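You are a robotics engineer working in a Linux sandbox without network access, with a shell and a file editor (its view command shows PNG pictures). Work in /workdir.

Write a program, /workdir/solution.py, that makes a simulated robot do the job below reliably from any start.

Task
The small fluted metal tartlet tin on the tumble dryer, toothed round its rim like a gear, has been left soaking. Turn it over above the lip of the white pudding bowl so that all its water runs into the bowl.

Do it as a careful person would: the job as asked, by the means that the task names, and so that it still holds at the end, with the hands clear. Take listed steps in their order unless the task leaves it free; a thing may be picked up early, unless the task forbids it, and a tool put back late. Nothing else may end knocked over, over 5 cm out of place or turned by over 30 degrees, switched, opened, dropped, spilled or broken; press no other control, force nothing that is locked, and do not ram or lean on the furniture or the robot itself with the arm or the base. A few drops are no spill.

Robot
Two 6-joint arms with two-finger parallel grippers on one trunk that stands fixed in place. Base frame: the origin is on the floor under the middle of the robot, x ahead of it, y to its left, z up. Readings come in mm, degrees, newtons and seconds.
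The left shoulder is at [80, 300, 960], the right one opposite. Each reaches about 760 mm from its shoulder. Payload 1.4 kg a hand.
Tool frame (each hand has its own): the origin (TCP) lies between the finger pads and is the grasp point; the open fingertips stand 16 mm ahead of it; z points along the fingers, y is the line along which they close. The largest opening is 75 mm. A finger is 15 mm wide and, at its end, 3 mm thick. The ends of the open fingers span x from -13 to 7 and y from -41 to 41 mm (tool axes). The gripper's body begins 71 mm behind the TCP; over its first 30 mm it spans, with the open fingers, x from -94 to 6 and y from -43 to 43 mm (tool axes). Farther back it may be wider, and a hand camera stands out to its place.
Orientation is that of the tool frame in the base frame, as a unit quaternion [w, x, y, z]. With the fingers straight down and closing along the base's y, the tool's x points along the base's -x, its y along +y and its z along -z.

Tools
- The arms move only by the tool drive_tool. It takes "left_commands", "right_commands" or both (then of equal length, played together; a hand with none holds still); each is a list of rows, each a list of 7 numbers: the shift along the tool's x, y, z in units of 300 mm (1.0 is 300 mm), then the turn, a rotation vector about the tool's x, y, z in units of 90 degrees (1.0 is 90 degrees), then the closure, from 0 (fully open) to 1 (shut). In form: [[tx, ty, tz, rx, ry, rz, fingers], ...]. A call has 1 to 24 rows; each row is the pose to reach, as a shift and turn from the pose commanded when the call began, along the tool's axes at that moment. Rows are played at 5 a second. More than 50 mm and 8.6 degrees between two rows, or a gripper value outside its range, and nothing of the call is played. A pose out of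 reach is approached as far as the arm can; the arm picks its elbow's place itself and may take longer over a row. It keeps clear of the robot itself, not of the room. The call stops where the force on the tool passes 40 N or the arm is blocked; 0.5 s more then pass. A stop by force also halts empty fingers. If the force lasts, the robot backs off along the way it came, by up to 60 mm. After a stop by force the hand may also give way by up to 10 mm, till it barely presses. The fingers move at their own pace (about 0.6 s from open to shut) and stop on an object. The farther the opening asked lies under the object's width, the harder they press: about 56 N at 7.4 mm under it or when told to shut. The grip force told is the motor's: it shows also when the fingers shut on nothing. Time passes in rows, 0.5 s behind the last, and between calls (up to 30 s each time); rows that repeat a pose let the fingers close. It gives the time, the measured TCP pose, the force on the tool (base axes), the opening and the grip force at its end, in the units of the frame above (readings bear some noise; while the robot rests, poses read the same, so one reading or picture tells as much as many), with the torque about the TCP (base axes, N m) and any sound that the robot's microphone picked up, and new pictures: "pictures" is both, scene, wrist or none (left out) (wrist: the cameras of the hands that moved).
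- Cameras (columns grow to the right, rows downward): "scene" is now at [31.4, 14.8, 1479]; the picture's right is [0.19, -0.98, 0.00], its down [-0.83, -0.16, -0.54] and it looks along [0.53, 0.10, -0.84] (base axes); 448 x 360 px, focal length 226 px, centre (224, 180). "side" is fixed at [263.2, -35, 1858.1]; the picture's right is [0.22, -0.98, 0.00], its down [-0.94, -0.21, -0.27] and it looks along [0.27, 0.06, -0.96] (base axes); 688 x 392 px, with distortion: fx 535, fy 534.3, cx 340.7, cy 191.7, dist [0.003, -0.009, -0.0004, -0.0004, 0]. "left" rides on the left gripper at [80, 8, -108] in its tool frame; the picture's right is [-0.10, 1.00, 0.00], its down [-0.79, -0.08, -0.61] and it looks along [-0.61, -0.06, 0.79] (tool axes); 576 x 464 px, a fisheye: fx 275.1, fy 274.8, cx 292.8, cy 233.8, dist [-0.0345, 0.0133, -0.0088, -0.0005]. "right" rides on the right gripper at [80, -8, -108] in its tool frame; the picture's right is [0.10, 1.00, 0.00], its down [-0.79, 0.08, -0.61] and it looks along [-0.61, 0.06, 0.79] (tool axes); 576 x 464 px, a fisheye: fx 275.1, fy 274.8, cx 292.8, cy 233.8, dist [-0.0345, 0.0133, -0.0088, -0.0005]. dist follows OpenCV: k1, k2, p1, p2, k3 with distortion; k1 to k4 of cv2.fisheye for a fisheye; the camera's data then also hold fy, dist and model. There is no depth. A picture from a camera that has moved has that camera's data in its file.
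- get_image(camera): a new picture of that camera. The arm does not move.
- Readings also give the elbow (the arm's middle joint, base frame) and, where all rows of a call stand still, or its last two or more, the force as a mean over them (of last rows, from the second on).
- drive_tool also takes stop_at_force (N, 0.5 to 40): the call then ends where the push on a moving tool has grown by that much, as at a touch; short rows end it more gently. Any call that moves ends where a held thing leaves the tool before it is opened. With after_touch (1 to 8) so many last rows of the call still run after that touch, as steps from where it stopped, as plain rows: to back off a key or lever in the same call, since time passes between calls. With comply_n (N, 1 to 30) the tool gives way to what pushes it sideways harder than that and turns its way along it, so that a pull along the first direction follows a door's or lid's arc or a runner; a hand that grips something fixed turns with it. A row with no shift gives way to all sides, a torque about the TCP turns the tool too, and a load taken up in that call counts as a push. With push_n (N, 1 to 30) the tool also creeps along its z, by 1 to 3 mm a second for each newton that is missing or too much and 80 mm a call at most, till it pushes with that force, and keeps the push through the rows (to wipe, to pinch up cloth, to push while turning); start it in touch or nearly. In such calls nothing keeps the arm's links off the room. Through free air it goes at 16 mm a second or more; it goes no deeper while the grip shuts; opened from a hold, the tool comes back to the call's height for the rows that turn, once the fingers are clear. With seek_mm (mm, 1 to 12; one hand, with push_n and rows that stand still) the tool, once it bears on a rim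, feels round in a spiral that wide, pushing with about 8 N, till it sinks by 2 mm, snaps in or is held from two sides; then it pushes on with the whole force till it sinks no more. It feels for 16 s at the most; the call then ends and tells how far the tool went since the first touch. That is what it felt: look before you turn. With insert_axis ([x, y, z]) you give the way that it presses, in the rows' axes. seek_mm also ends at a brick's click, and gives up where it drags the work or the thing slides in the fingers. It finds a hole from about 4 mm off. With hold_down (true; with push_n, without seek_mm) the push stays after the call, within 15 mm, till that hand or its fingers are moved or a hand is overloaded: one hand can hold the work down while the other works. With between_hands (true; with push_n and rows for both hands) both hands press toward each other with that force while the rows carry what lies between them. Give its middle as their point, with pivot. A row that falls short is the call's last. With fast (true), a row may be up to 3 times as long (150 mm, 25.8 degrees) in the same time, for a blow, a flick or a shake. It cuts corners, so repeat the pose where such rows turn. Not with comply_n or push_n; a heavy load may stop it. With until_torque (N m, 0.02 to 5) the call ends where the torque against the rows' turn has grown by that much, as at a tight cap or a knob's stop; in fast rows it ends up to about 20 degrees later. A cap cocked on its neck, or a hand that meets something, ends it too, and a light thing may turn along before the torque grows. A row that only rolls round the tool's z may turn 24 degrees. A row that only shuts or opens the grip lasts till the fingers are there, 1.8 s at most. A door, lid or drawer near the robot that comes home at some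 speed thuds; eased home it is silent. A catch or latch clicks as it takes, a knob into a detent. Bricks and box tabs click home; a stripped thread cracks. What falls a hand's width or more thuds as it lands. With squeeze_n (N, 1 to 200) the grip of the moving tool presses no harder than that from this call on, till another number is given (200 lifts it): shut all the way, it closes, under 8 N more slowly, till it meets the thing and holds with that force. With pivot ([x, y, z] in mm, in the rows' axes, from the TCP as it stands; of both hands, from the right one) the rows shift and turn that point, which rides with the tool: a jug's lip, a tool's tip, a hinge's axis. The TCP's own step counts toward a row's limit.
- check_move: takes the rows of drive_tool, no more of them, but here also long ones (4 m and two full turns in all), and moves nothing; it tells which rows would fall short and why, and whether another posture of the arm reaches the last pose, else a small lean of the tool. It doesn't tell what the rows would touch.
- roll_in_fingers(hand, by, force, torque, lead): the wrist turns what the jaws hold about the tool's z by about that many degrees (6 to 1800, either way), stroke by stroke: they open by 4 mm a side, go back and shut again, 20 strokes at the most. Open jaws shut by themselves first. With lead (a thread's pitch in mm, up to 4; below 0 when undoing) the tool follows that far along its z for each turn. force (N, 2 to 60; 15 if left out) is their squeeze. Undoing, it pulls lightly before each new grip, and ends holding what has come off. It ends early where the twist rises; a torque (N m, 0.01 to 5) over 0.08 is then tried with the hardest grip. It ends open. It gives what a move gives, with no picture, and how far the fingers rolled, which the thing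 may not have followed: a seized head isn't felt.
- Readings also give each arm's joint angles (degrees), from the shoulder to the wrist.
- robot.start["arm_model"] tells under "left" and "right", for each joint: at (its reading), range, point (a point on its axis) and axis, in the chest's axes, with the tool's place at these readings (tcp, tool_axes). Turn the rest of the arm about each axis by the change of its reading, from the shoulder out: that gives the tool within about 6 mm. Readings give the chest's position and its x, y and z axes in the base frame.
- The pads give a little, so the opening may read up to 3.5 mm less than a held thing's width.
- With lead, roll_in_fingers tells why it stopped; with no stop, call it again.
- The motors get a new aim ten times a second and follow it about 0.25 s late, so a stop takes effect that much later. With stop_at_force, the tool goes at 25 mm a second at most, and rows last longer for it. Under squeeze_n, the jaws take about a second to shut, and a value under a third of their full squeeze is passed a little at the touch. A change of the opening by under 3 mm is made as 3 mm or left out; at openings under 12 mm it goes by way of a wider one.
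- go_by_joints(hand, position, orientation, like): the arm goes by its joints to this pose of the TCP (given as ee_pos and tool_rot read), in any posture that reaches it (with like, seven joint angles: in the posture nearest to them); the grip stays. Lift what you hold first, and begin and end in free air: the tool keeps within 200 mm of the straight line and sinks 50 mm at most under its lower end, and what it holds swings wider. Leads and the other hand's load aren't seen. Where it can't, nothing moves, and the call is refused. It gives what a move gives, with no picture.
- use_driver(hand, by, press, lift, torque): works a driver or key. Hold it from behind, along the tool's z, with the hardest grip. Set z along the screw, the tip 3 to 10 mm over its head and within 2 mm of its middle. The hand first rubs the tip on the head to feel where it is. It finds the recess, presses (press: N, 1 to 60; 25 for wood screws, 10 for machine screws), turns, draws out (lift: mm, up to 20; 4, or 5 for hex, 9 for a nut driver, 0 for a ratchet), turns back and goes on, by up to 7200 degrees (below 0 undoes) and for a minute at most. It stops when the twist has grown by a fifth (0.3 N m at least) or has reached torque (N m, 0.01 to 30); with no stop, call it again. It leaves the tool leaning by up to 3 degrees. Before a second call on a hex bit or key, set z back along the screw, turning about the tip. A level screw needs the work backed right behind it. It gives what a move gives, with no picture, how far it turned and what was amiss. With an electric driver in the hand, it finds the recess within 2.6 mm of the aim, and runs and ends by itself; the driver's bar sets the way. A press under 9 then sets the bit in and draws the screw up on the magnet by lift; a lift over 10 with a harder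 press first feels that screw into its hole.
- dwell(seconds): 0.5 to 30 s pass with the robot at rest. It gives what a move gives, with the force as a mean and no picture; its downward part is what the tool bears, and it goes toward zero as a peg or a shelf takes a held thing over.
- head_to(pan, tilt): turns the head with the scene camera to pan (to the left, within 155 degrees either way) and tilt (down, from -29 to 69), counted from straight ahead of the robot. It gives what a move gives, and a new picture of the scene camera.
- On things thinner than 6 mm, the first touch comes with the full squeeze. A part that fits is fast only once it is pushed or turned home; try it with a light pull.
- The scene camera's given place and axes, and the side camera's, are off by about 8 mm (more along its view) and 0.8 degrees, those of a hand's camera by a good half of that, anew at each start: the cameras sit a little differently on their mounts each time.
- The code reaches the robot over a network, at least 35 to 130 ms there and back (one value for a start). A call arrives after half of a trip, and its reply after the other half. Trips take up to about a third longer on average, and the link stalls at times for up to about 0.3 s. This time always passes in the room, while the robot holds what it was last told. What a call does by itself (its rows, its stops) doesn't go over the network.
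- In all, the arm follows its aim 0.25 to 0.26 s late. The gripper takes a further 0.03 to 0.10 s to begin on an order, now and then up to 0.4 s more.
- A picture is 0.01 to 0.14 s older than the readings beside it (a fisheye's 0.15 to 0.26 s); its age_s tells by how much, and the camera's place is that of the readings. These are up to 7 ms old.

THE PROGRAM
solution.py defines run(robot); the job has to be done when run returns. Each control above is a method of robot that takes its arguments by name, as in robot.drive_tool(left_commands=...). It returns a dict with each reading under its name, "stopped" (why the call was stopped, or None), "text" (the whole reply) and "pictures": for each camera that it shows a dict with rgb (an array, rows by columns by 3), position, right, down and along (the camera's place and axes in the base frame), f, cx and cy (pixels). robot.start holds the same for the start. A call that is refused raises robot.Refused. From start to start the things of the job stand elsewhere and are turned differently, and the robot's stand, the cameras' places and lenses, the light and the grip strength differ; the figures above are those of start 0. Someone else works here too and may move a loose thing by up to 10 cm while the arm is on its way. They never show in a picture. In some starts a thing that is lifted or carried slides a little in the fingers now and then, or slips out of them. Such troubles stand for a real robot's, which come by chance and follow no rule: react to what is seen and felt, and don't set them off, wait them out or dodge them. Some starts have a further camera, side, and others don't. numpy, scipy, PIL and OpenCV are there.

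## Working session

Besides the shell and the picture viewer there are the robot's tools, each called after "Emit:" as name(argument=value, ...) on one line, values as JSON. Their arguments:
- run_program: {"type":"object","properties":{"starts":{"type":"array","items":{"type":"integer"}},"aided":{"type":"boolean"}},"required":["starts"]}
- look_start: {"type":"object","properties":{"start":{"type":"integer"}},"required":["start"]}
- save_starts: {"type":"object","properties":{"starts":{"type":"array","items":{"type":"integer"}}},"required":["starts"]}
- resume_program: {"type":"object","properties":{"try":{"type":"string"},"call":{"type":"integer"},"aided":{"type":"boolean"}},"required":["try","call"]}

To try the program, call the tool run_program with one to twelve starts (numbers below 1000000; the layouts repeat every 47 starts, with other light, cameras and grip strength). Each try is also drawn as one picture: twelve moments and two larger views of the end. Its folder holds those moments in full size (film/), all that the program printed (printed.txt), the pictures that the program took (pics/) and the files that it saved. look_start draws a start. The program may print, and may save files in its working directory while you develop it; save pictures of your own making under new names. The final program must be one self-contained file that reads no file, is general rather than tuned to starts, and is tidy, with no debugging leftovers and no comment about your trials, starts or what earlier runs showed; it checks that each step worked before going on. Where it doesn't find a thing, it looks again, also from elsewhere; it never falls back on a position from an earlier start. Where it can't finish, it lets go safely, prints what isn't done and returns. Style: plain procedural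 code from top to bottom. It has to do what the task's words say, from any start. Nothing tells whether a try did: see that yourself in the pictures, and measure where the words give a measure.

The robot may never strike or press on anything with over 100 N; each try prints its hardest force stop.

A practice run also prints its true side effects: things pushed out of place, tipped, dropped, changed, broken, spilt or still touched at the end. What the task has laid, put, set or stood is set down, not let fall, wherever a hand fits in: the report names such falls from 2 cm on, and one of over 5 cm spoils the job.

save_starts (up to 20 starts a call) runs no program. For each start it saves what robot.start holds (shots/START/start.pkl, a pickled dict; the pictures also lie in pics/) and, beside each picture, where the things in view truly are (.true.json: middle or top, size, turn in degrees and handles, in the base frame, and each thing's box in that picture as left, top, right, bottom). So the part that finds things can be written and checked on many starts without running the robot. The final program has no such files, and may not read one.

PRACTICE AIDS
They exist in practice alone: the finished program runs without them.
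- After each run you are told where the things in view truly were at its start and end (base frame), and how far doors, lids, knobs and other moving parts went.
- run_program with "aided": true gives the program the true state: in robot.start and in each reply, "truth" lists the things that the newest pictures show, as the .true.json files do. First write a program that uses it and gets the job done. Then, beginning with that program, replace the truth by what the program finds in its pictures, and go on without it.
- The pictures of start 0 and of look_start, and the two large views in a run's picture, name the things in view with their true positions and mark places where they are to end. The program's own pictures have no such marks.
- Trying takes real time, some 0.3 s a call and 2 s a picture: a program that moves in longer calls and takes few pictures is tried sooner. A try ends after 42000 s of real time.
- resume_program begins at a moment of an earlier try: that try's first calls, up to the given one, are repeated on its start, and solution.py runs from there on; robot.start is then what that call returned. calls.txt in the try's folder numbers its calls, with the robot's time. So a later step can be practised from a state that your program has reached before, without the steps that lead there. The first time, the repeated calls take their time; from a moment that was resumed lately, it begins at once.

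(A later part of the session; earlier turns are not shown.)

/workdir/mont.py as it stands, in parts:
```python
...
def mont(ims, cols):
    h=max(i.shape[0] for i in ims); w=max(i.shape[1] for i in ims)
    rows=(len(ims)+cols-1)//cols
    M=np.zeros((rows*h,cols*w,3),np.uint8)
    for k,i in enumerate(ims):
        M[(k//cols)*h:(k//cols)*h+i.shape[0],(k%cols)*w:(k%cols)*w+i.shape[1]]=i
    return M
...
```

Emit:
run_program(starts=[205,221,224,225,226,227,229,231,232,233,234])

```text
start 205: the program ran to its end; ended at 140 s after 106 calls; force stops 0; side effects: none; picture: runs/037_start205/film.png
truly, at the start (base frame, mm): tartlet tin middle [578.0, 134.0, 863.0], turned -110.0 degrees; pudding bowl middle [585.0, -16.0, 880.0], turned 111.0 degrees; tumble dryer start button middle [344.0, -285.0, 760.0], slid to -0.0 (shut 0.0, open 2.0); washing machine start button middle [364.0, 345.0, 760.0], slid to -0.0 (shut 0.0, open 2.0); tumble dryer power button middle [344.0, -180.0, 760.0], slid to -0.0 (shut 0.0, open 2.0); tumble dryer water tank middle [418.0, 158.0, 768.0], slid to 0.0 (shut 0.0, open 200.0); washing machine power button middle [364.0, 450.0, 760.0], slid to -0.0 (shut 0.0, open 2.0); sock middle [619.0, 448.0, 855.0], its own corners (two of the hem, then the upper outer ends) [[476.0, 577.0, 859.0], [553.0, 386.0, 852.0], [800.0, 363.0, 853.0], [799.0, 443.0, 855.0]], the middle of its top edge [571.0, 468.0, 852.0], 100% lying open; tumble dryer program dial middle [336.0, -25.0, 776.0], turned to -0.0 degrees (shut 0.0, open 315.0); washing machine program dial middle [356.0, 605.0, 776.0], turned to -0.0 degrees (shut 0.0, open 315.0); egg cup middle [817.0, 150.0, 877.0], turned -180.0 degrees
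truly, at the end (base frame, mm): tartlet tin middle [586.0, 132.0, 863.0], turned -112.0 degrees; pudding bowl middle [585.0, -16.0, 880.0], turned 111.0 degrees; sock middle [619.0, 448.0, 855.0], its own corners (two of the hem, then the upper outer ends) [[476.0, 577.0, 859.0], [553.0, 386.0, 852.0], [800.0, 363.0, 853.0], [799.0, 443.0, 855.0]], the middle of its top edge [571.0, 468.0, 852.0], 100% lying open; washing machine program dial middle [356.0, 605.0, 776.0], turned to -0.0 degrees (shut 0.0, open 315.0); tumble dryer water tank middle [418.0, 158.0, 768.0], slid to 0.0 (shut 0.0, open 200.0); sock middle [619.0, 718.0, 855.0], its own corners (two of the hem, then the upper outer ends) [[476.0, 847.0, 859.0], [553.0, 656.0, 852.0], [800.0, 633.0, 853.0], [799.0, 713.0, 855.0]], the middle of its top edge [571.0, 738.0, 852.0], 100% lying open
truly, parts that move: tumble dryer start button slides from 0 (shut) to 2 (open) mm: -0 at the start, -0 to -0 on the way, -0 at the end; washing machine start button slides from 0 (shut) to 2 (open) mm: -0 at the start, -0 to -0 on the way, -0 at the end; tumble dryer power button slides from 0 (shut) to 2 (open) mm: -0 at the start, -0 to -0 on the way, -0 at the end; tumble dryer water tank slides from 0 (shut) to 200 (open) mm: 0 at the start, 0 to 0 on the way, 0 at the end; washing machine power button slides from 0 (shut) to 2 (open) mm: -0 at the start, -0 to -0 on the way, -0 at the end; tumble dryer program dial turns from 0 (shut) to 315 (open) degrees: -0 at the start, -0 to -0 on the way, -0 at the end; washing machine program dial turns from 0 (shut) to 315 (open) degrees: -0 at the start, -0 to -0 on the way, -0 at the end
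Done: the water is in the bowl, and the empty tin stands on the dryer.

start 221: the program ran to its end; ended at 118 s after 81 calls; force stops 0; side effects: none; picture: runs/037_start221/film.png
truly, at the start (base frame, mm): tartlet tin middle [544.0, 83.0, 863.0], turned -119.0 degrees; pudding bowl middle [699.0, -125.0, 880.0], turned 4.0 degrees; tumble dryer start button middle [444.0, -285.0, 760.0], slid to -0.0 (shut 0.0, open 2.0); washing machine start button middle [464.0, 345.0, 760.0], slid to -0.0 (shut 0.0, open 2.0); tumble dryer power button middle [444.0, -180.0, 760.0], slid to -0.0 (shut 0.0, open 2.0); washing machine power button middle [464.0, 450.0, 760.0], slid to -0.0 (shut 0.0, open 2.0); tumble dryer water tank middle [518.0, 158.0, 768.0], slid to 0.0 (shut 0.0, open 200.0); tumble dryer program dial middle [436.0, -25.0, 776.0], turned to -0.0 degrees (shut 0.0, open 315.0); washing machine program dial middle [456.0, 605.0, 776.0], turned to -0.0 degrees (shut 0.0, open 315.0); sock middle [719.0, 448.0, 855.0], its own corners (two of the hem, then the upper outer ends) [[576.0, 577.0, 859.0], [653.0, 386.0, 852.0], [900.0, 363.0, 853.0], [899.0, 443.0, 855.0]], the middle of its top edge [671.0, 468.0, 852.0], 100% lying open; egg cup middle [770.0, 215.0, 877.0], turned -180.0 degrees
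truly, at the end (base frame, mm): tartlet tin middle [550.0, 87.0, 863.0], turned -113.0 degrees; pudding bowl middle [699.0, -125.0, 880.0], turned 4.0 degrees; washing machine power button middle [464.0, 450.0, 760.0], slid to -0.0 (shut 0.0, open 2.0); washing machine start button middle [464.0, 345.0, 760.0], slid to -0.0 (shut 0.0, open 2.0); tumble dryer start button middle [444.0, -285.0, 760.0], slid to -0.0 (shut 0.0, open 2.0); washing machine program dial middle [456.0, 605.0, 776.0], turned to -0.0 degrees (shut 0.0, open 315.0); tumble dryer power button middle [444.0, -180.0, 760.0], slid to -0.0 (shut 0.0, open 2.0); sock middle [719.0, 448.0, 855.0], its own corners (two of the hem, then the upper outer ends) [[576.0, 577.0, 859.0], [653.0, 386.0, 852.0], [900.0, 363.0, 853.0], [899.0, 443.0, 855.0]], the middle of its top edge [671.0, 468.0, 852.0], 100% lying open; tumble dryer water tank middle [518.0, 158.0, 768.0], slid to 0.0 (shut 0.0, open 200.0)
truly, parts that move: tumble dryer start button slides from 0 (shut) to 2 (open) mm: -0 at the start, -0 to -0 on the way, -0 at the end; washing machine start button slides from 0 (shut) to 2 (open) mm: -0 at the start, -0 to -0 on the way, -0 at the end; tumble dryer power button slides from 0 (shut) to 2 (open) mm: -0 at the start, -0 to -0 on the way, -0 at the end; washing machine power button slides from 0 (shut) to 2 (open) mm: -0 at the start, -0 to -0 on the way, -0 at the end; tumble dryer water tank slides from 0 (shut) to 200 (open) mm: 0 at the start, 0 to 0 on the way, 0 at the end; tumble dryer program dial turns from 0 (shut) to 315 (open) degrees: -0 at the start, -0 to -0 on the way, -0 at the end; washing machine program dial turns from 0 (shut) to 315 (open) degrees: -0 at the start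, -0 to -0 on the way, -0 at the end
Done: the water is in the bowl, and the empty tin stands on the dryer.

start 224: the program ran to its end; ended at 145 s after 105 calls; force stops 0; side effects: none; picture: runs/037_start224/film.png
truly, at the start (base frame, mm): tartlet tin middle [644.0, 139.0, 863.0], turned -16.0 degrees; pudding bowl middle [575.0, -122.0, 880.0], turned -70.0 degrees; tumble dryer start button middle [394.0, -285.0, 760.0], slid to -0.0 (shut 0.0, open 2.0); washing machine start button middle [414.0, 345.0, 760.0], slid to -0.0 (shut 0.0, open 2.0); tumble dryer power button middle [394.0, -180.0, 760.0], slid to -0.0 (shut 0.0, open 2.0); washing machine power button middle [414.0, 450.0, 760.0], slid to -0.0 (shut 0.0, open 2.0); tumble dryer water tank middle [468.0, 158.0, 768.0], slid to 0.0 (shut 0.0, open 200.0); tumble dryer program dial middle [386.0, -25.0, 776.0], turned to -0.0 degrees (shut 0.0, open 315.0); sock middle [669.0, 448.0, 855.0], its own corners (two of the hem, then the upper outer ends) [[526.0, 577.0, 859.0], [603.0, 386.0, 852.0], [850.0, 363.0, 853.0], [849.0, 443.0, 855.0]], the middle of its top edge [621.0, 468.0, 852.0], 100% lying open; washing machine program dial middle [406.0, 605.0, 776.0], turned to -0.0 degrees (shut 0.0, open 315.0); egg cup middle [720.0, 223.0, 877.0], turned -180.0 degrees
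truly, at the end (base frame, mm): tartlet tin middle [650.0, 133.0, 863.0], turned -14.0 degrees; pudding bowl middle [575.0, -122.0, 880.0], turned -70.0 degrees; sock middle [669.0, 448.0, 855.0], its own corners (two of the hem, then the upper outer ends) [[526.0, 577.0, 859.0], [603.0, 386.0, 852.0], [850.0, 363.0, 853.0], [849.0, 443.0, 855.0]], the middle of its top edge [621.0, 468.0, 852.0], 100% lying open; washing machine program dial middle [406.0, 605.0, 776.0], turned to -0.0 degrees (shut 0.0, open 315.0); tumble dryer water tank middle [468.0, 158.0, 768.0], slid to 0.0 (shut 0.0, open 200.0); egg cup middle [720.0, 223.0, 877.0], turned -180.0 degrees
truly, parts that move: tumble dryer start button slides from 0 (shut) to 2 (open) mm: -0 at the start, -0 to -0 on the way, -0 at the end; washing machine start button slides from 0 (shut) to 2 (open) mm: -0 at the start, -0 to -0 on the way, -0 at the end; tumble dryer power button slides from 0 (shut) to 2 (open) mm: -0 at the start, -0 to -0 on the way, -0 at the end; washing machine power button slides from 0 (shut) to 2 (open) mm: -0 at the start, -0 to -0 on the way, -0 at the end; tumble dryer water tank slides from 0 (shut) to 200 (open) mm: 0 at the start, 0 to 0 on the way, 0 at the end; tumble dryer program dial turns from 0 (shut) to 315 (open) degrees: -0 at the start, -0 to -0 on the way, -0 at the end; washing machine program dial turns from 0 (shut) to 315 (open) degrees: -0 at the start, -0 to -0 on the way, -0 at the end
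Done: the water is in the bowl, and the empty tin stands on the dryer.

start 225: the program ran to its end; ended at 154 s after 112 calls; force stops 0; side effects: spilled 5 ml or g; something was spilt; picture: runs/037_start225/film.png
truly, at the start (base frame, mm): tartlet tin middle [461.0, -85.0, 863.0], turned 69.0 degrees; pudding bowl middle [447.0, -259.0, 880.0], turned -74.0 degrees; washing machine start button middle [364.0, 295.0, 760.0], slid to -0.0 (shut 0.0, open 2.0); tumble dryer start button middle [344.0, -335.0, 760.0], slid to -0.0 (shut 0.0, open 2.0); tumble dryer power button middle [344.0, -230.0, 760.0], slid to -0.0 (shut 0.0, open 2.0); washing machine power button middle [364.0, 400.0, 760.0], slid to -0.0 (shut 0.0, open 2.0); tumble dryer water tank middle [418.0, 108.0, 768.0], slid to 0.0 (shut 0.0, open 200.0); sock middle [619.0, 398.0, 855.0], its own corners (two of the hem, then the upper outer ends) [[476.0, 527.0, 859.0], [553.0, 336.0, 852.0], [800.0, 313.0, 853.0], [799.0, 393.0, 855.0]], the middle of its top edge [571.0, 418.0, 852.0], 100% lying open; tumble dryer program dial middle [336.0, -75.0, 776.0], turned to -0.0 degrees (shut 0.0, open 315.0); washing machine program dial middle [356.0, 555.0, 776.0], turned to -0.0 degrees (shut 0.0, open 315.0); egg cup middle [670.0, -19.0, 877.0], turned -180.0 degrees; sock middle [619.0, 668.0, 855.0], its own corners (two of the hem, then the upper outer ends) [[476.0, 797.0, 859.0], [553.0, 606.0, 852.0], [800.0, 583.0, 853.0], [799.0, 663.0, 855.0]], the middle of its top edge [571.0, 688.0, 852.0], 100% lying open
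truly, at the end (base frame, mm): tartlet tin middle [474.0, -85.0, 863.0], turned 40.0 degrees; pudding bowl middle [447.0, -259.0, 880.0], turned -74.0 degrees; sock middle [619.0, 398.0, 855.0], its own corners (two of the hem, then the upper outer ends) [[476.0, 527.0, 859.0], [553.0, 336.0, 852.0], [800.0, 313.0, 853.0], [799.0, 393.0, 855.0]], the middle of its top edge [571.0, 418.0, 852.0], 100% lying open; washing machine program dial middle [356.0, 555.0, 776.0], turned to -0.0 degrees (shut 0.0, open 315.0); sock middle [619.0, 668.0, 855.0], its own corners (two of the hem, then the upper outer ends) [[476.0, 797.0, 859.0], [553.0, 606.0, 852.0], [800.0, 583.0, 853.0], [799.0, 663.0, 855.0]], the middle of its top edge [571.0, 688.0, 852.0], 100% lying open; tumble dryer water tank middle [418.0, 108.0, 768.0], slid to 0.0 (shut 0.0, open 200.0); tumble dryer program dial middle [336.0, -75.0, 776.0], turned to -0.0 degrees (shut 0.0, open 315.0); washing machine soap drawer middle [447.0, 736.0, 770.0], slid to 0.0 (shut 0.0, open 200.0)
truly, parts that move: washing machine start button slides from 0 (shut) to 2 (open) mm: -0 at the start, -0 to -0 on the way, -0 at the end; tumble dryer start button slides from 0 (shut) to 2 (open) mm: -0 at the start, -0 to -0 on the way, -0 at the end; tumble dryer power button slides from 0 (shut) to 2 (open) mm: -0 at the start, -0 to -0 on the way, -0 at the end; washing machine power button slides from 0 (shut) to 2 (open) mm: -0 at the start, -0 to -0 on the way, -0 at the end; tumble dryer water tank slides from 0 (shut) to 200 (open) mm: 0 at the start, 0 to 0 on the way, 0 at the end; tumble dryer program dial turns from 0 (shut) to 315 (open) degrees: -0 at the start, -0 to -0 on the way, -0 at the end; washing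 machine program dial turns from 0 (shut) to 315 (open) degrees: -0 at the start, -0 to -0 on the way, -0 at the end; washing machine soap drawer slides from 0 (shut) to 200 (open) mm: 0 at the start, 0 to 0 on the way, 0 at the end
Done: the water is in the bowl, and the empty tin stands on the dryer.

start 226: the program ran to its end; ended at 115 s after 86 calls; force stops 0; side effects: none; picture: runs/037_start226/film.png
truly, at the start (base frame, mm): tartlet tin middle [441.0, 21.0, 863.0], turned -52.0 degrees; pudding bowl middle [739.0, -128.0, 880.0], turned -52.0 degrees; tumble dryer start button middle [394.0, -285.0, 760.0], slid to -0.0 (shut 0.0, open 2.0); washing machine start button middle [414.0, 345.0, 760.0], slid to -0.0 (shut 0.0, open 2.0); tumble dryer power button middle [394.0, -180.0, 760.0], slid to -0.0 (shut 0.0, open 2.0); washing machine power button middle [414.0, 450.0, 760.0], slid to -0.0 (shut 0.0, open 2.0); tumble dryer water tank middle [468.0, 158.0, 768.0], slid to 0.0 (shut 0.0, open 200.0); tumble dryer program dial middle [386.0, -25.0, 776.0], turned to -0.0 degrees (shut 0.0, open 315.0); sock middle [669.0, 448.0, 855.0], its own corners (two of the hem, then the upper outer ends) [[526.0, 577.0, 859.0], [603.0, 386.0, 852.0], [850.0, 363.0, 853.0], [849.0, 443.0, 855.0]], the middle of its top edge [621.0, 468.0, 852.0], 100% lying open; washing machine program dial middle [406.0, 605.0, 776.0], turned to -0.0 degrees (shut 0.0, open 315.0); egg cup middle [762.0, 150.0, 877.0], turned -180.0 degrees
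truly, at the end (base frame, mm): tartlet tin middle [456.0, 25.0, 863.0], turned -43.0 degrees; pudding bowl middle [739.0, -128.0, 880.0], turned -52.0 degrees; washing machine power button middle [414.0, 450.0, 760.0], slid to -0.0 (shut 0.0, open 2.0); tumble dryer start button middle [394.0, -285.0, 760.0], slid to -0.0 (shut 0.0, open 2.0); washing machine start button middle [414.0, 345.0, 760.0], slid to -0.0 (shut 0.0, open 2.0); washing machine program dial middle [406.0, 605.0, 776.0], turned to -0.0 degrees (shut 0.0, open 315.0); sock middle [669.0, 448.0, 855.0], its own corners (two of the hem, then the upper outer ends) [[526.0, 577.0, 859.0], [603.0, 386.0, 852.0], [850.0, 363.0, 853.0], [849.0, 443.0, 855.0]], the middle of its top edge [621.0, 468.0, 852.0], 100% lying open; tumble dryer power button middle [394.0, -180.0, 760.0], slid to -0.0 (shut 0.0, open 2.0); tumble dryer water tank middle [468.0, 158.0, 768.0], slid to 0.0 (shut 0.0, open 200.0)
truly, parts that move: tumble dryer start button slides from 0 (shut) to 2 (open) mm: -0 at the start, -0 to -0 on the way, -0 at the end; washing machine start button slides from 0 (shut) to 2 (open) mm: -0 at the start, -0 to -0 on the way, -0 at the end; tumble dryer power button slides from 0 (shut) to 2 (open) mm: -0 at the start, -0 to -0 on the way, -0 at the end; washing machine power button slides from 0 (shut) to 2 (open) mm: -0 at the start, -0 to -0 on the way, -0 at the end; tumble dryer water tank slides from 0 (shut) to 200 (open) mm: 0 at the start, 0 to 0 on the way, 0 at the end; tumble dryer program dial turns from 0 (shut) to 315 (open) degrees: -0 at the start, -0 to -0 on the way, -0 at the end; washing machine program dial turns from 0 (shut) to 315 (open) degrees: -0 at the start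, -0 to -0 on the way, -0 at the end; tumble dryer door turns from 0 (shut) to 130 (open) degrees: 0 at the start, 0 to 0 on the way, 0 at the end
Done: the water is in the bowl, and the empty tin stands on the dryer.

start 227: the program ran to its end; ended at 132 s after 89 calls; force stops 0; side effects: none; picture: runs/037_start227/film.png
truly, at the start (base frame, mm): tartlet tin middle [573.0, 121.0, 863.0], turned 64.0 degrees; pudding bowl middle [557.0, -124.0, 880.0], turned 113.0 degrees; tumble dryer start button middle [344.0, -285.0, 760.0], slid to -0.0 (shut 0.0, open 2.0); washing machine start button middle [364.0, 345.0, 760.0], slid to -0.0 (shut 0.0, open 2.0); tumble dryer power button middle [344.0, -180.0, 760.0], slid to -0.0 (shut 0.0, open 2.0); tumble dryer water tank middle [418.0, 158.0, 768.0], slid to 0.0 (shut 0.0, open 200.0); washing machine power button middle [364.0, 450.0, 760.0], slid to -0.0 (shut 0.0, open 2.0); sock middle [619.0, 448.0, 855.0], its own corners (two of the hem, then the upper outer ends) [[476.0, 577.0, 859.0], [553.0, 386.0, 852.0], [800.0, 363.0, 853.0], [799.0, 443.0, 855.0]], the middle of its top edge [571.0, 468.0, 852.0], 100% lying open; egg cup middle [670.0, 212.0, 877.0], turned -180.0 degrees; tumble dryer program dial middle [336.0, -25.0, 776.0], turned to -0.0 degrees (shut 0.0, open 315.0); washing machine program dial middle [356.0, 605.0, 776.0], turned to -0.0 degrees (shut 0.0, open 315.0)
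truly, at the end (base frame, mm): tartlet tin middle [568.0, 121.0, 863.0], turned 66.0 degrees; pudding bowl middle [557.0, -124.0, 880.0], turned 113.0 degrees; washing machine power button middle [364.0, 450.0, 760.0], slid to -0.0 (shut 0.0, open 2.0); sock middle [619.0, 448.0, 855.0], its own corners (two of the hem, then the upper outer ends) [[476.0, 577.0, 859.0], [553.0, 386.0, 852.0], [800.0, 363.0, 853.0], [799.0, 443.0, 855.0]], the middle of its top edge [571.0, 468.0, 852.0], 100% lying open; tumble dryer start button middle [344.0, -285.0, 760.0], slid to -0.0 (shut 0.0, open 2.0); washing machine program dial middle [356.0, 605.0, 776.0], turned to -0.0 degrees (shut 0.0, open 315.0); tumble dryer power button middle [344.0, -180.0, 760.0], slid to -0.0 (shut 0.0, open 2.0); tumble dryer water tank middle [418.0, 158.0, 768.0], slid to 0.0 (shut 0.0, open 200.0); egg cup middle [670.0, 212.0, 877.0], turned -180.0 degrees; sock middle [619.0, 718.0, 855.0], its own corners (two of the hem, then the upper outer ends) [[476.0, 847.0, 859.0], [553.0, 656.0, 852.0], [800.0, 633.0, 853.0], [799.0, 713.0, 855.0]], the middle of its top edge [571.0, 738.0, 852.0], 100% lying open
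truly, parts that move: tumble dryer start button slides from 0 (shut) to 2 (open) mm: -0 at the start, -0 to -0 on the way, -0 at the end; washing machine start button slides from 0 (shut) to 2 (open) mm: -0 at the start, -0 to -0 on the way, -0 at the end; tumble dryer power button slides from 0 (shut) to 2 (open) mm: -0 at the start, -0 to -0 on the way, -0 at the end; tumble dryer water tank slides from 0 (shut) to 200 (open) mm: 0 at the start, 0 to 0 on the way, 0 at the end; washing machine power button slides from 0 (shut) to 2 (open) mm: -0 at the start, -0 to -0 on the way, -0 at the end; tumble dryer program dial turns from 0 (shut) to 315 (open) degrees: -0 at the start, -0 to -0 on the way, -0 at the end; washing machine program dial turns from 0 (shut) to 315 (open) degrees: -0 at the start, -0 to -0 on the way, -0 at the end
Done: the water is in the bowl, and the empty tin stands on the dryer.

start 229: the program ran to its end; ended at 124 s after 88 calls; force stops 0; side effects: none; picture: runs/037_start229/film.png
truly, at the start (base frame, mm): tartlet tin middle [454.0, 151.0, 863.0], turned -176.0 degrees; pudding bowl middle [571.0, -223.0, 880.0], turned -103.0 degrees; tumble dryer start button middle [394.0, -285.0, 760.0], slid to -0.0 (shut 0.0, open 2.0); washing machine start button middle [414.0, 345.0, 760.0], slid to -0.0 (shut 0.0, open 2.0); tumble dryer power button middle [394.0, -180.0, 760.0], slid to -0.0 (shut 0.0, open 2.0); washing machine power button middle [414.0, 450.0, 760.0], slid to -0.0 (shut 0.0, open 2.0); tumble dryer water tank middle [468.0, 158.0, 768.0], slid to 0.0 (shut 0.0, open 200.0); tumble dryer program dial middle [386.0, -25.0, 776.0], turned to -0.0 degrees (shut 0.0, open 315.0); sock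 middle [669.0, 448.0, 855.0], its own corners (two of the hem, then the upper outer ends) [[526.0, 577.0, 859.0], [603.0, 386.0, 852.0], [850.0, 363.0, 853.0], [849.0, 443.0, 855.0]], the middle of its top edge [621.0, 468.0, 852.0], 100% lying open; washing machine program dial middle [406.0, 605.0, 776.0], turned to -0.0 degrees (shut 0.0, open 315.0); egg cup middle [682.0, 150.0, 877.0], turned -180.0 degrees
truly, at the end (base frame, mm): tartlet tin middle [456.0, 155.0, 863.0], turned -169.0 degrees; pudding bowl middle [571.0, -223.0, 880.0], turned -103.0 degrees; washing machine power button middle [414.0, 450.0, 760.0], slid to -0.0 (shut 0.0, open 2.0); washing machine start button middle [414.0, 345.0, 760.0], slid to -0.0 (shut 0.0, open 2.0); tumble dryer start button middle [394.0, -285.0, 760.0], slid to -0.0 (shut 0.0, open 2.0); washing machine program dial middle [406.0, 605.0, 776.0], turned to -0.0 degrees (shut 0.0, open 315.0); sock middle [669.0, 448.0, 855.0], its own corners (two of the hem, then the upper outer ends) [[526.0, 577.0, 859.0], [603.0, 386.0, 852.0], [850.0, 363.0, 853.0], [849.0, 443.0, 855.0]], the middle of its top edge [621.0, 468.0, 852.0], 100% lying open; tumble dryer power button middle [394.0, -180.0, 760.0], slid to -0.0 (shut 0.0, open 2.0); tumble dryer water tank middle [468.0, 158.0, 768.0], slid to 0.0 (shut 0.0, open 200.0); egg cup middle [682.0, 150.0, 877.0], turned -180.0 degrees
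truly, parts that move: tumble dryer start button slides from 0 (shut) to 2 (open) mm: -0 at the start, -0 to -0 on the way, -0 at the end; washing machine start button slides from 0 (shut) to 2 (open) mm: -0 at the start, -0 to -0 on the way, -0 at the end; tumble dryer power button slides from 0 (shut) to 2 (open) mm: -0 at the start, -0 to -0 on the way, -0 at the end; washing machine power button slides from 0 (shut) to 2 (open) mm: -0 at the start, -0 to -0 on the way, -0 at the end; tumble dryer water tank slides from 0 (shut) to 200 (open) mm: 0 at the start, 0 to 0 on the way, 0 at the end; tumble dryer program dial turns from 0 (shut) to 315 (open) degrees: -0 at the start, -0 to -0 on the way, -0 at the end; washing machine program dial turns from 0 (shut) to 315 (open) degrees: -0 at the start, -0 to -0 on the way, -0 at the end
Done: the water is in the bowl, and the empty tin stands on the dryer.

start 231: the program ran to its end; ended at 192 s after 145 calls; force stops 0; side effects: none; picture: runs/037_start231/film.png
truly, at the start (base frame, mm): tartlet tin middle [615.0, 116.0, 863.0], turned -29.0 degrees; pudding bowl middle [675.0, -242.0, 880.0], turned -133.0 degrees; washing machine start button middle [414.0, 295.0, 760.0], slid to -0.0 (shut 0.0, open 2.0); tumble dryer start button middle [394.0, -335.0, 760.0], slid to -0.0 (shut 0.0, open 2.0); tumble dryer power button middle [394.0, -230.0, 760.0], slid to -0.0 (shut 0.0, open 2.0); washing machine power button middle [414.0, 400.0, 760.0], slid to -0.0 (shut 0.0, open 2.0); tumble dryer water tank middle [468.0, 108.0, 768.0], slid to 0.0 (shut 0.0, open 200.0); tumble dryer program dial middle [386.0, -75.0, 776.0], turned to -0.0 degrees (shut 0.0, open 315.0); washing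 machine program dial middle [406.0, 555.0, 776.0], turned to -0.0 degrees (shut 0.0, open 315.0); sock middle [669.0, 398.0, 855.0], its own corners (two of the hem, then the upper outer ends) [[526.0, 527.0, 859.0], [603.0, 336.0, 852.0], [850.0, 313.0, 853.0], [849.0, 393.0, 855.0]], the middle of its top edge [621.0, 418.0, 852.0], 100% lying open; egg cup middle [720.0, 57.0, 877.0], turned -180.0 degrees
truly, at the end (base frame, mm): tartlet tin middle [630.0, 114.0, 863.0], turned -47.0 degrees; pudding bowl middle [675.0, -242.0, 880.0], turned -133.0 degrees; washing machine power button middle [414.0, 400.0, 760.0], slid to -0.0 (shut 0.0, open 2.0); tumble dryer start button middle [394.0, -335.0, 760.0], slid to -0.0 (shut 0.0, open 2.0); washing machine start button middle [414.0, 295.0, 760.0], slid to -0.0 (shut 0.0, open 2.0); washing machine program dial middle [406.0, 555.0, 776.0], turned to -0.0 degrees (shut 0.0, open 315.0); tumble dryer power button middle [394.0, -230.0, 760.0], slid to -0.0 (shut 0.0, open 2.0); sock middle [669.0, 398.0, 855.0], its own corners (two of the hem, then the upper outer ends) [[526.0, 527.0, 859.0], [603.0, 336.0, 852.0], [850.0, 313.0, 853.0], [849.0, 393.0, 855.0]], the middle of its top edge [621.0, 418.0, 852.0], 100% lying open; tumble dryer water tank middle [468.0, 108.0, 768.0], slid to 0.0 (shut 0.0, open 200.0); tumble dryer program dial middle [386.0, -75.0, 776.0], turned to -0.0 degrees (shut 0.0, open 315.0); sock middle [669.0, 668.0, 855.0], its own corners (two of the hem, then the upper outer ends) [[526.0, 797.0, 859.0], [603.0, 606.0, 852.0], [850.0, 583.0, 853.0], [849.0, 663.0, 855.0]], the middle of its top edge [621.0, 688.0, 852.0], 100% lying open
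truly, parts that move: washing machine start button slides from 0 (shut) to 2 (open) mm: -0 at the start, -0 to -0 on the way, -0 at the end; tumble dryer start button slides from 0 (shut) to 2 (open) mm: -0 at the start, -0 to -0 on the way, -0 at the end; tumble dryer power button slides from 0 (shut) to 2 (open) mm: -0 at the start, -0 to -0 on the way, -0 at the end; washing machine power button slides from 0 (shut) to 2 (open) mm: -0 at the start, -0 to -0 on the way, -0 at the end; tumble dryer water tank slides from 0 (shut) to 200 (open) mm: 0 at the start, 0 to 0 on the way, 0 at the end; tumble dryer program dial turns from 0 (shut) to 315 (open) degrees: -0 at the start, -0 to -0 on the way, -0 at the end; washing machine program dial turns from 0 (shut) to 315 (open) degrees: -0 at the start, -0 to -0 on the way, -0 at the end
Done: the water is in the bowl, and the empty tin stands on the dryer.

start 232: the program ran to its end; ended at 943 s after 729 calls; force stops 0; side effects: none; picture: runs/037_start232/film.png
truly, at the start (base frame, mm): tartlet tin middle [630.0, 20.0, 863.0], turned -25.0 degrees; pudding bowl middle [523.0, -196.0, 880.0], turned 152.0 degrees; tumble dryer start button middle [394.0, -285.0, 760.0], slid to -0.0 (shut 0.0, open 2.0); washing machine start button middle [414.0, 345.0, 760.0], slid to -0.0 (shut 0.0, open 2.0); tumble dryer power button middle [394.0, -180.0, 760.0], slid to -0.0 (shut 0.0, open 2.0); tumble dryer water tank middle [468.0, 158.0, 768.0], slid to 0.0 (shut 0.0, open 200.0); washing machine power button middle [414.0, 450.0, 760.0], slid to -0.0 (shut 0.0, open 2.0); tumble dryer program dial middle [386.0, -25.0, 776.0], turned to -0.0 degrees (shut 0.0, open 315.0); sock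 middle [669.0, 448.0, 855.0], its own corners (two of the hem, then the upper outer ends) [[526.0, 577.0, 859.0], [603.0, 386.0, 852.0], [850.0, 363.0, 853.0], [849.0, 443.0, 855.0]], the middle of its top edge [621.0, 468.0, 852.0], 100% lying open; washing machine program dial middle [406.0, 605.0, 776.0], turned to -0.0 degrees (shut 0.0, open 315.0); egg cup middle [720.0, 95.0, 877.0], turned -180.0 degrees
truly, at the end (base frame, mm): tartlet tin middle [670.0, 25.0, 863.0], turned -23.0 degrees; pudding bowl middle [523.0, -196.0, 880.0], turned 152.0 degrees; washing machine start button middle [414.0, 345.0, 760.0], slid to -0.0 (shut 0.0, open 2.0); tumble dryer start button middle [394.0, -285.0, 760.0], slid to -0.0 (shut 0.0, open 2.0); sock middle [669.0, 448.0, 855.0], its own corners (two of the hem, then the upper outer ends) [[526.0, 577.0, 859.0], [603.0, 386.0, 852.0], [850.0, 363.0, 853.0], [849.0, 443.0, 855.0]], the middle of its top edge [621.0, 468.0, 852.0], 100% lying open; washing machine program dial middle [406.0, 605.0, 776.0], turned to -0.0 degrees (shut 0.0, open 315.0); tumble dryer water tank middle [468.0, 158.0, 768.0], slid to 0.0 (shut 0.0, open 200.0); tumble dryer power button middle [394.0, -180.0, 760.0], slid to -0.0 (shut 0.0, open 2.0)
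truly, parts that move: tumble dryer start button slides from 0 (shut) to 2 (open) mm: -0 at the start, -0 to -0 on the way, -0 at the end; washing machine start button slides from 0 (shut) to 2 (open) mm: -0 at the start, -0 to -0 on the way, -0 at the end; tumble dryer power button slides from 0 (shut) to 2 (open) mm: -0 at the start, -0 to -0 on the way, -0 at the end; tumble dryer water tank slides from 0 (shut) to 200 (open) mm: 0 at the start, 0 to 0 on the way, 0 at the end; washing machine power button slides from 0 (shut) to 2 (open) mm: -0 at the start, -0 to -0 on the way, -0 at the end; tumble dryer program dial turns from 0 (shut) to 315 (open) degrees: -0 at the start, -0 to -0 on the way, -0 at the end; washing machine program dial turns from 0 (shut) to 315 (open) degrees: -0 at the start, -0 to -0 on the way, -0 at the end
Trouble: the bowl isn't where it was seen
Trouble: the bowl isn't where it was seen
Trouble: the bowl isn't where it was seen
Trouble: the bowl isn't where it was seen
Trouble: the bowl isn't where it was seen
Trouble: the bowl isn't where it was seen
Trouble: the bowl isn't where it was seen
Trouble: the bowl is out of reach with this grip
Trouble: the bowl is out of reach with this grip
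Done: the water is in the bowl, and the empty tin stands on the dryer.

start 233: the program ran to its end; ended at 136 s after 94 calls; force stops 0; side effects: none; picture: runs/037_start233/film.png
truly, at the start (base frame, mm): tartlet tin middle [561.0, -72.0, 863.0], turned -166.0 degrees; pudding bowl middle [487.0, -239.0, 880.0], turned 113.0 degrees; washing machine start button middle [414.0, 345.0, 760.0], slid to -0.0 (shut 0.0, open 2.0); tumble dryer start button middle [394.0, -285.0, 760.0], slid to -0.0 (shut 0.0, open 2.0); tumble dryer power button middle [394.0, -180.0, 760.0], slid to -0.0 (shut 0.0, open 2.0); washing machine power button middle [414.0, 450.0, 760.0], slid to -0.0 (shut 0.0, open 2.0); tumble dryer water tank middle [468.0, 158.0, 768.0], slid to 0.0 (shut 0.0, open 200.0); tumble dryer program dial middle [386.0, -25.0, 776.0], turned to -0.0 degrees (shut 0.0, open 315.0); sock middle [669.0, 448.0, 855.0], its own corners (two of the hem, then the upper outer ends) [[526.0, 577.0, 859.0], [603.0, 386.0, 852.0], [850.0, 363.0, 853.0], [849.0, 443.0, 855.0]], the middle of its top edge [621.0, 468.0, 852.0], 100% lying open; washing machine program dial middle [406.0, 605.0, 776.0], turned to -0.0 degrees (shut 0.0, open 315.0); egg cup middle [720.0, 4.0, 877.0], turned -180.0 degrees
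truly, at the end (base frame, mm): tartlet tin middle [577.0, -75.0, 863.0], turned -177.0 degrees; pudding bowl middle [487.0, -239.0, 880.0], turned 112.0 degrees; washing machine power button middle [414.0, 450.0, 760.0], slid to -0.0 (shut 0.0, open 2.0); washing machine start button middle [414.0, 345.0, 760.0], slid to -0.0 (shut 0.0, open 2.0); tumble dryer start button middle [394.0, -285.0, 760.0], slid to -0.0 (shut 0.0, open 2.0); washing machine program dial middle [406.0, 605.0, 776.0], turned to -0.0 degrees (shut 0.0, open 315.0); sock middle [669.0, 448.0, 855.0], its own corners (two of the hem, then the upper outer ends) [[526.0, 577.0, 859.0], [603.0, 386.0, 852.0], [850.0, 363.0, 853.0], [849.0, 443.0, 855.0]], the middle of its top edge [621.0, 468.0, 852.0], 100% lying open; tumble dryer power button middle [394.0, -180.0, 760.0], slid to -0.0 (shut 0.0, open 2.0); tumble dryer water tank middle [468.0, 158.0, 768.0], slid to 0.0 (shut 0.0, open 200.0)
truly, parts that move: washing machine start button slides from 0 (shut) to 2 (open) mm: -0 at the start, -0 to -0 on the way, -0 at the end; tumble dryer start button slides from 0 (shut) to 2 (open) mm: -0 at the start, -0 to -0 on the way, -0 at the end; tumble dryer power button slides from 0 (shut) to 2 (open) mm: -0 at the start, -0 to -0 on the way, -0 at the end; washing machine power button slides from 0 (shut) to 2 (open) mm: -0 at the start, -0 to -0 on the way, -0 at the end; tumble dryer water tank slides from 0 (shut) to 200 (open) mm: 0 at the start, 0 to 0 on the way, 0 at the end; tumble dryer program dial turns from 0 (shut) to 315 (open) degrees: -0 at the start, -0 to -0 on the way, -0 at the end; washing machine program dial turns from 0 (shut) to 315 (open) degrees: -0 at the start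, -0 to -0 on the way, -0 at the end
Done: the water is in the bowl, and the empty tin stands on the dryer.

start 234: the program ran to its end; ended at 143 s after 102 calls; force stops 0; side effects: none; picture: runs/037_start234/film.png
truly, at the start (base frame, mm): tartlet tin middle [412.0, 62.0, 863.0], turned -31.0 degrees; pudding bowl middle [485.0, -96.0, 880.0], turned -179.0 degrees; washing machine start button middle [364.0, 295.0, 760.0], slid to -0.0 (shut 0.0, open 2.0); tumble dryer start button middle [344.0, -335.0, 760.0], slid to -0.0 (shut 0.0, open 2.0); tumble dryer power button middle [344.0, -230.0, 760.0], slid to -0.0 (shut 0.0, open 2.0); washing machine power button middle [364.0, 400.0, 760.0], slid to -0.0 (shut 0.0, open 2.0); tumble dryer water tank middle [418.0, 108.0, 768.0], slid to 0.0 (shut 0.0, open 200.0); sock middle [619.0, 398.0, 855.0], its own corners (two of the hem, then the upper outer ends) [[476.0, 527.0, 859.0], [553.0, 336.0, 852.0], [800.0, 313.0, 853.0], [799.0, 393.0, 855.0]], the middle of its top edge [571.0, 418.0, 852.0], 100% lying open; tumble dryer program dial middle [336.0, -75.0, 776.0], turned to -0.0 degrees (shut 0.0, open 315.0); washing machine program dial middle [356.0, 555.0, 776.0], turned to -0.0 degrees (shut 0.0, open 315.0); egg cup middle [624.0, 100.0, 877.0], turned -180.0 degrees; sock middle [619.0, 668.0, 855.0], its own corners (two of the hem, then the upper outer ends) [[476.0, 797.0, 859.0], [553.0, 606.0, 852.0], [800.0, 583.0, 853.0], [799.0, 663.0, 855.0]], the middle of its top edge [571.0, 688.0, 852.0], 100% lying open
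truly, at the end (base frame, mm): tartlet tin middle [420.0, 52.0, 863.0], turned -42.0 degrees; pudding bowl middle [485.0, -96.0, 880.0], turned -179.0 degrees; sock middle [619.0, 398.0, 855.0], its own corners (two of the hem, then the upper outer ends) [[476.0, 527.0, 859.0], [553.0, 336.0, 852.0], [800.0, 313.0, 853.0], [799.0, 393.0, 855.0]], the middle of its top edge [571.0, 418.0, 852.0], 100% lying open; washing machine program dial middle [356.0, 555.0, 776.0], turned to -0.0 degrees (shut 0.0, open 315.0); tumble dryer water tank middle [418.0, 108.0, 768.0], slid to 0.0 (shut 0.0, open 200.0); egg cup middle [624.0, 100.0, 877.0], turned -180.0 degrees; sock middle [619.0, 668.0, 855.0], its own corners (two of the hem, then the upper outer ends) [[476.0, 797.0, 859.0], [553.0, 606.0, 852.0], [800.0, 583.0, 853.0], [799.0, 663.0, 855.0]], the middle of its top edge [571.0, 688.0, 852.0], 100% lying open; tumble dryer program dial middle [336.0, -75.0, 776.0], turned to -0.0 degrees (shut 0.0, open 315.0)
truly, parts that move: washing machine start button slides from 0 (shut) to 2 (open) mm: -0 at the start, -0 to -0 on the way, -0 at the end; tumble dryer start button slides from 0 (shut) to 2 (open) mm: -0 at the start, -0 to -0 on the way, -0 at the end; tumble dryer power button slides from 0 (shut) to 2 (open) mm: -0 at the start, -0 to -0 on the way, -0 at the end; washing machine power button slides from 0 (shut) to 2 (open) mm: -0 at the start, -0 to -0 on the way, -0 at the end; tumble dryer water tank slides from 0 (shut) to 200 (open) mm: 0 at the start, 0 to 0 on the way, 0 at the end; tumble dryer program dial turns from 0 (shut) to 315 (open) degrees: -0 at the start, -0 to -0 on the way, -0 at the end; washing machine program dial turns from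 0 (shut) to 315 (open) degrees: -0 at the start, -0 to -0 on the way, -0 at the end; washing machine soap drawer slides from 0 (shut) to 200 (open) mm: 0 at the start, 0 to 0 on the way, 0 at the end
Done: the water is in the bowl, and the empty tin stands on the dryer.
```

```bash
cd /workdir; ls runs/037_start225 runs/037_start225/pics | head -80; cat runs/037_start225/calls.txt | cut -c1-150
```

```text
runs/037_start225:
calls.txt
film
film.png
pics
printed.txt
solution.py

runs/037_start225/pics:
000_left.json
000_left.png
000_right.json
000_right.png
000_scene.json
000_scene.png
000_side.json
000_side.png
003_left.json
003_left.png
007_right.json
007_right.png
008_scene.json
008_scene.png
010_right.json
010_right.png
011_scene.json
011_scene.png
017_right.json
017_right.png
019_right.json
019_right.png
023_right.json
023_right.png
037_right.json
037_right.png
041_right.json
041_right.png
044_right.json
044_right.png
056_right.json
056_right.png
059_right.json
059_right.png
062_right.json
062_right.png
067_right.json
067_right.png
070_right.json
070_right.png
073_right.json
073_right.png
076_right.json
076_right.png
078_right.json
078_right.png
079_right.json
079_right.png
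080_right.json
080_right.png
081_right.json
081_right.png
085_right.json
085_right.png
088_right.json
088_right.png
089_right.json
089_right.png
107_scene.json
107_scene.png
108_right.json
108_right.png
109_right.json
109_right.png
111_right.json
111_right.png
115_right.json
115_right.png
133_scene.json
133_scene.png
1 1.8 s drive_tool
2 4.5 s drive_tool
3 4.5 s get_image
4 6.4 s drive_tool
5 9.0 s drive_tool
6 9.0 s get_image
7 10.5 s head_to
8 14.5 s drive_tool
9 14.5 s get_image
10 15.1 s get_image
11 17.3 s drive_tool
12 21.2 s drive_tool
13 22.8 s drive_tool
14 23.6 s drive_tool
15 23.7 s get_image
16 25.9 s drive_tool
17 25.9 s get_image
18 28.2 s drive_tool
19 29.0 s drive_tool
20 29.1 s get_image
21 30.7 s drive_tool
22 31.5 s drive_tool
23 32.2 s drive_tool
24 33.0 s drive_tool
25 35.4 s drive_tool
26 37.0 s drive_tool
27 39.2 s drive_tool
28 40.6 s drive_tool
29 42.5 s drive_tool
30 44.1 s drive_tool
31 44.9 s drive_tool
32 45.0 s get_image
33 47.0 s drive_tool
34 47.8 s drive_tool
35 47.8 s get_image
36 50.2 s drive_tool
37 51.0 s drive_tool
38 51.0 s get_image
39 52.7 s drive_tool
40 55.1 s drive_tool
41 56.7 s drive_tool
42 58.9 s drive_tool
43 60.2 s drive_tool
44 62.0 s drive_tool
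45 63.6 s drive_tool
46 64.3 s drive_tool
47 64.4 s get_image
48 66.3 s drive_tool
49 67.0 s drive_tool
50 67.1 s get_image
51 69.7 s drive_tool
52 69.8 s get_image
53 71.7 s drive_tool
54 72.6 s drive_tool
55 75.0 s drive_tool
56 75.1 s get_image
57 77.5 s drive_tool
58 78.8 s drive_tool
59 78.9 s get_image
60 81.6 s drive_tool
61 81.7 s get_image
62 86.6 s drive_tool
63 86.7 s get_image
64 87.9 s drive_tool
65 88.0 s get_image
66 89.3 s get_image
67 90.4 s get_image
68 90.9 s get_image
69 93.5 s drive_tool
70 94.5 s drive_tool
71 94.6 s get_image
72 96.2 s drive_tool
73 97.2 s drive_tool
74 97.2 s get_image
75 97.8 s get_image
76 99.6 s drive_tool
77 101.6 s drive_tool
78 103.4 s drive_tool
79 105.1 s drive_tool
80 106.9 s drive_tool
81 108.7 s drive_tool
82 110.5 s drive_tool
83 112.2 s drive_tool
84 113.4 s drive_tool
85 116.0 s dwell
86 120.6 s drive_tool
87 125.2 s drive_tool
88 126.7 s drive_tool
89 126.8 s get_image
90 127.0 s get_image
91 127.7 s get_image
92 132.3 s drive_tool
93 132.3 s get_image
94 134.7 s drive_tool
95 135.5 s drive_tool
96 135.5 s get_image
97 137.6 s drive_tool
98 138.3 s drive_tool
99 139.1 s drive_tool
100 139.9 s drive_tool
101 140.6 s drive_tool
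102 141.4 s drive_tool
103 142.2 s drive_tool
104 143.0 s drive_tool
105 143.8 s drive_tool
106 144.5 s drive_tool
107 145.3 s drive_tool
108 147.3 s drive_tool
109 149.5 s drive_tool
110 150.8 s drive_tool
111 153.2 s drive_tool
112 154.3 s head_to
```

View /workdir/runs/037_start225/film.png

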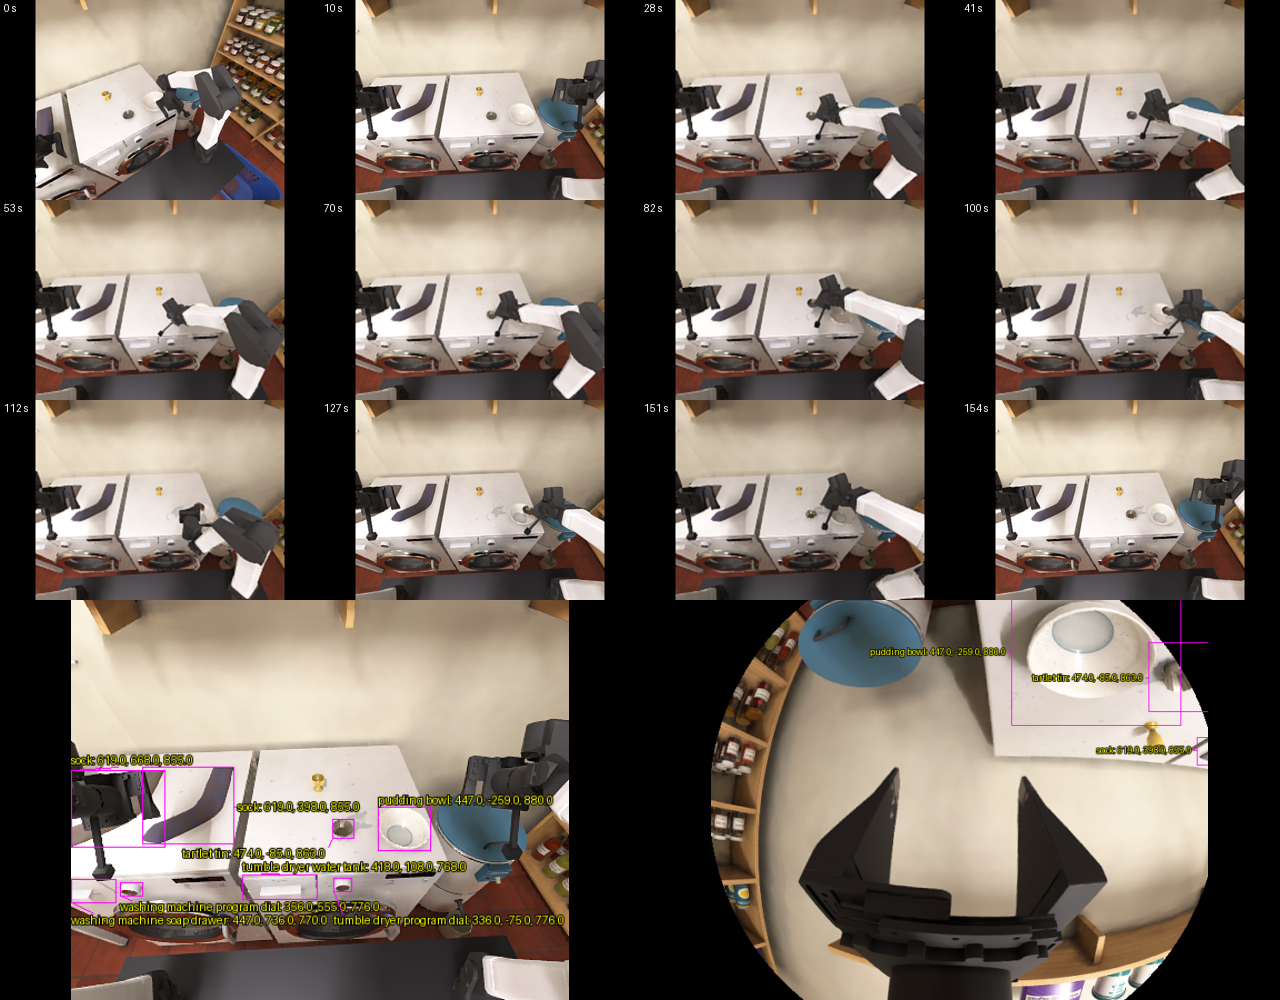

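```bash
cd /workdir && cat mont.py; cat > t45.py <<'E'
# python t45.py RUNDIR HAND n n n ... : wrist pictures (rotated), cropped
import sys,cv2,glob,numpy as np,json
from mont import mont
d,hand=sys.argv[1:3]; ims=[]
for n in sys.argv[3:]:
    f='%s/pics/%03d_%s.png'%(d,int(n),hand); im=cv2.imread(f)[::-1,::-1].copy()
    im=cv2.resize(im[130:464,88:488],(400,334),interpolation=cv2.INTER_AREA)
    cv2.putText(im,n,(4,18),0,0.7,(0,0,255),2); ims.append(im)
cv2.imwrite('v/m.png',mont(ims,4))
E
python t45.py runs/037_start225 right 23 41 44 56 59 62 67 70 73 76 78 79; cat runs/037_start225/pics/062_right.json
```

```text
import pickle, json, sys, numpy as np, cv2
def mont(ims, cols):
    h=max(i.shape[0] for i in ims); w=max(i.shape[1] for i in ims)
    rows=(len(ims)+cols-1)//cols
    M=np.zeros((rows*h,cols*w,3),np.uint8)
    for k,i in enumerate(ims):
        M[(k//cols)*h:(k//cols)*h+i.shape[0],(k%cols)*w:(k%cols)*w+i.shape[1]]=i
    return M
if __name__=='__main__':
    S=[pickle.load(open(f'shots/{i}/start.pkl','rb')) for i in range(60)]
    cv2.imwrite('v/scenes.png',mont([S[i]['pictures']['scene']['rgb'][...,::-1] for i in range(1,13)],4))
    cv2.imwrite('v/sides.png',mont([S[i]['pictures']['side']['rgb'][...,::-1] for i in range(1,13)],3))
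    cr=[]
    for i in range(24):
        T={t['name']:t for t in json.load(open(f'shots/{i}/pics/000_side.true.json'))['things']}
        if 'box' not in T.get('tartlet tin',{}): continue
        b=T['tartlet tin']['box']; cx,cy=(b[0]+b[2])//2,(b[1]+b[3])//2
        im=S[i]['pictures']['side']['rgb'][max(cy-30,0):cy+30,max(cx-30,0):cx+30,::-1]
        cr.append(cv2.resize(im,None,fx=4,fy=4,interpolation=cv2.INTER_CUBIC))
    cv2.imwrite('v/tins.png',mont(cr,6))
{"position": [328.1, -97.1, 918.7], "right": [0.2198, 0.9142, 0.3405], "down": [0.1194, -0.3717, 0.9207], "along": [0.9682, -0.1617, -0.1908], "f": 275.1, "cx": 292.8, "cy": 233.8, "fy": 274.8, "dist": [-0.0345, 0.0133, -0.0088, -0.0005], "model": "fisheye", "age_s": 0.221}
```

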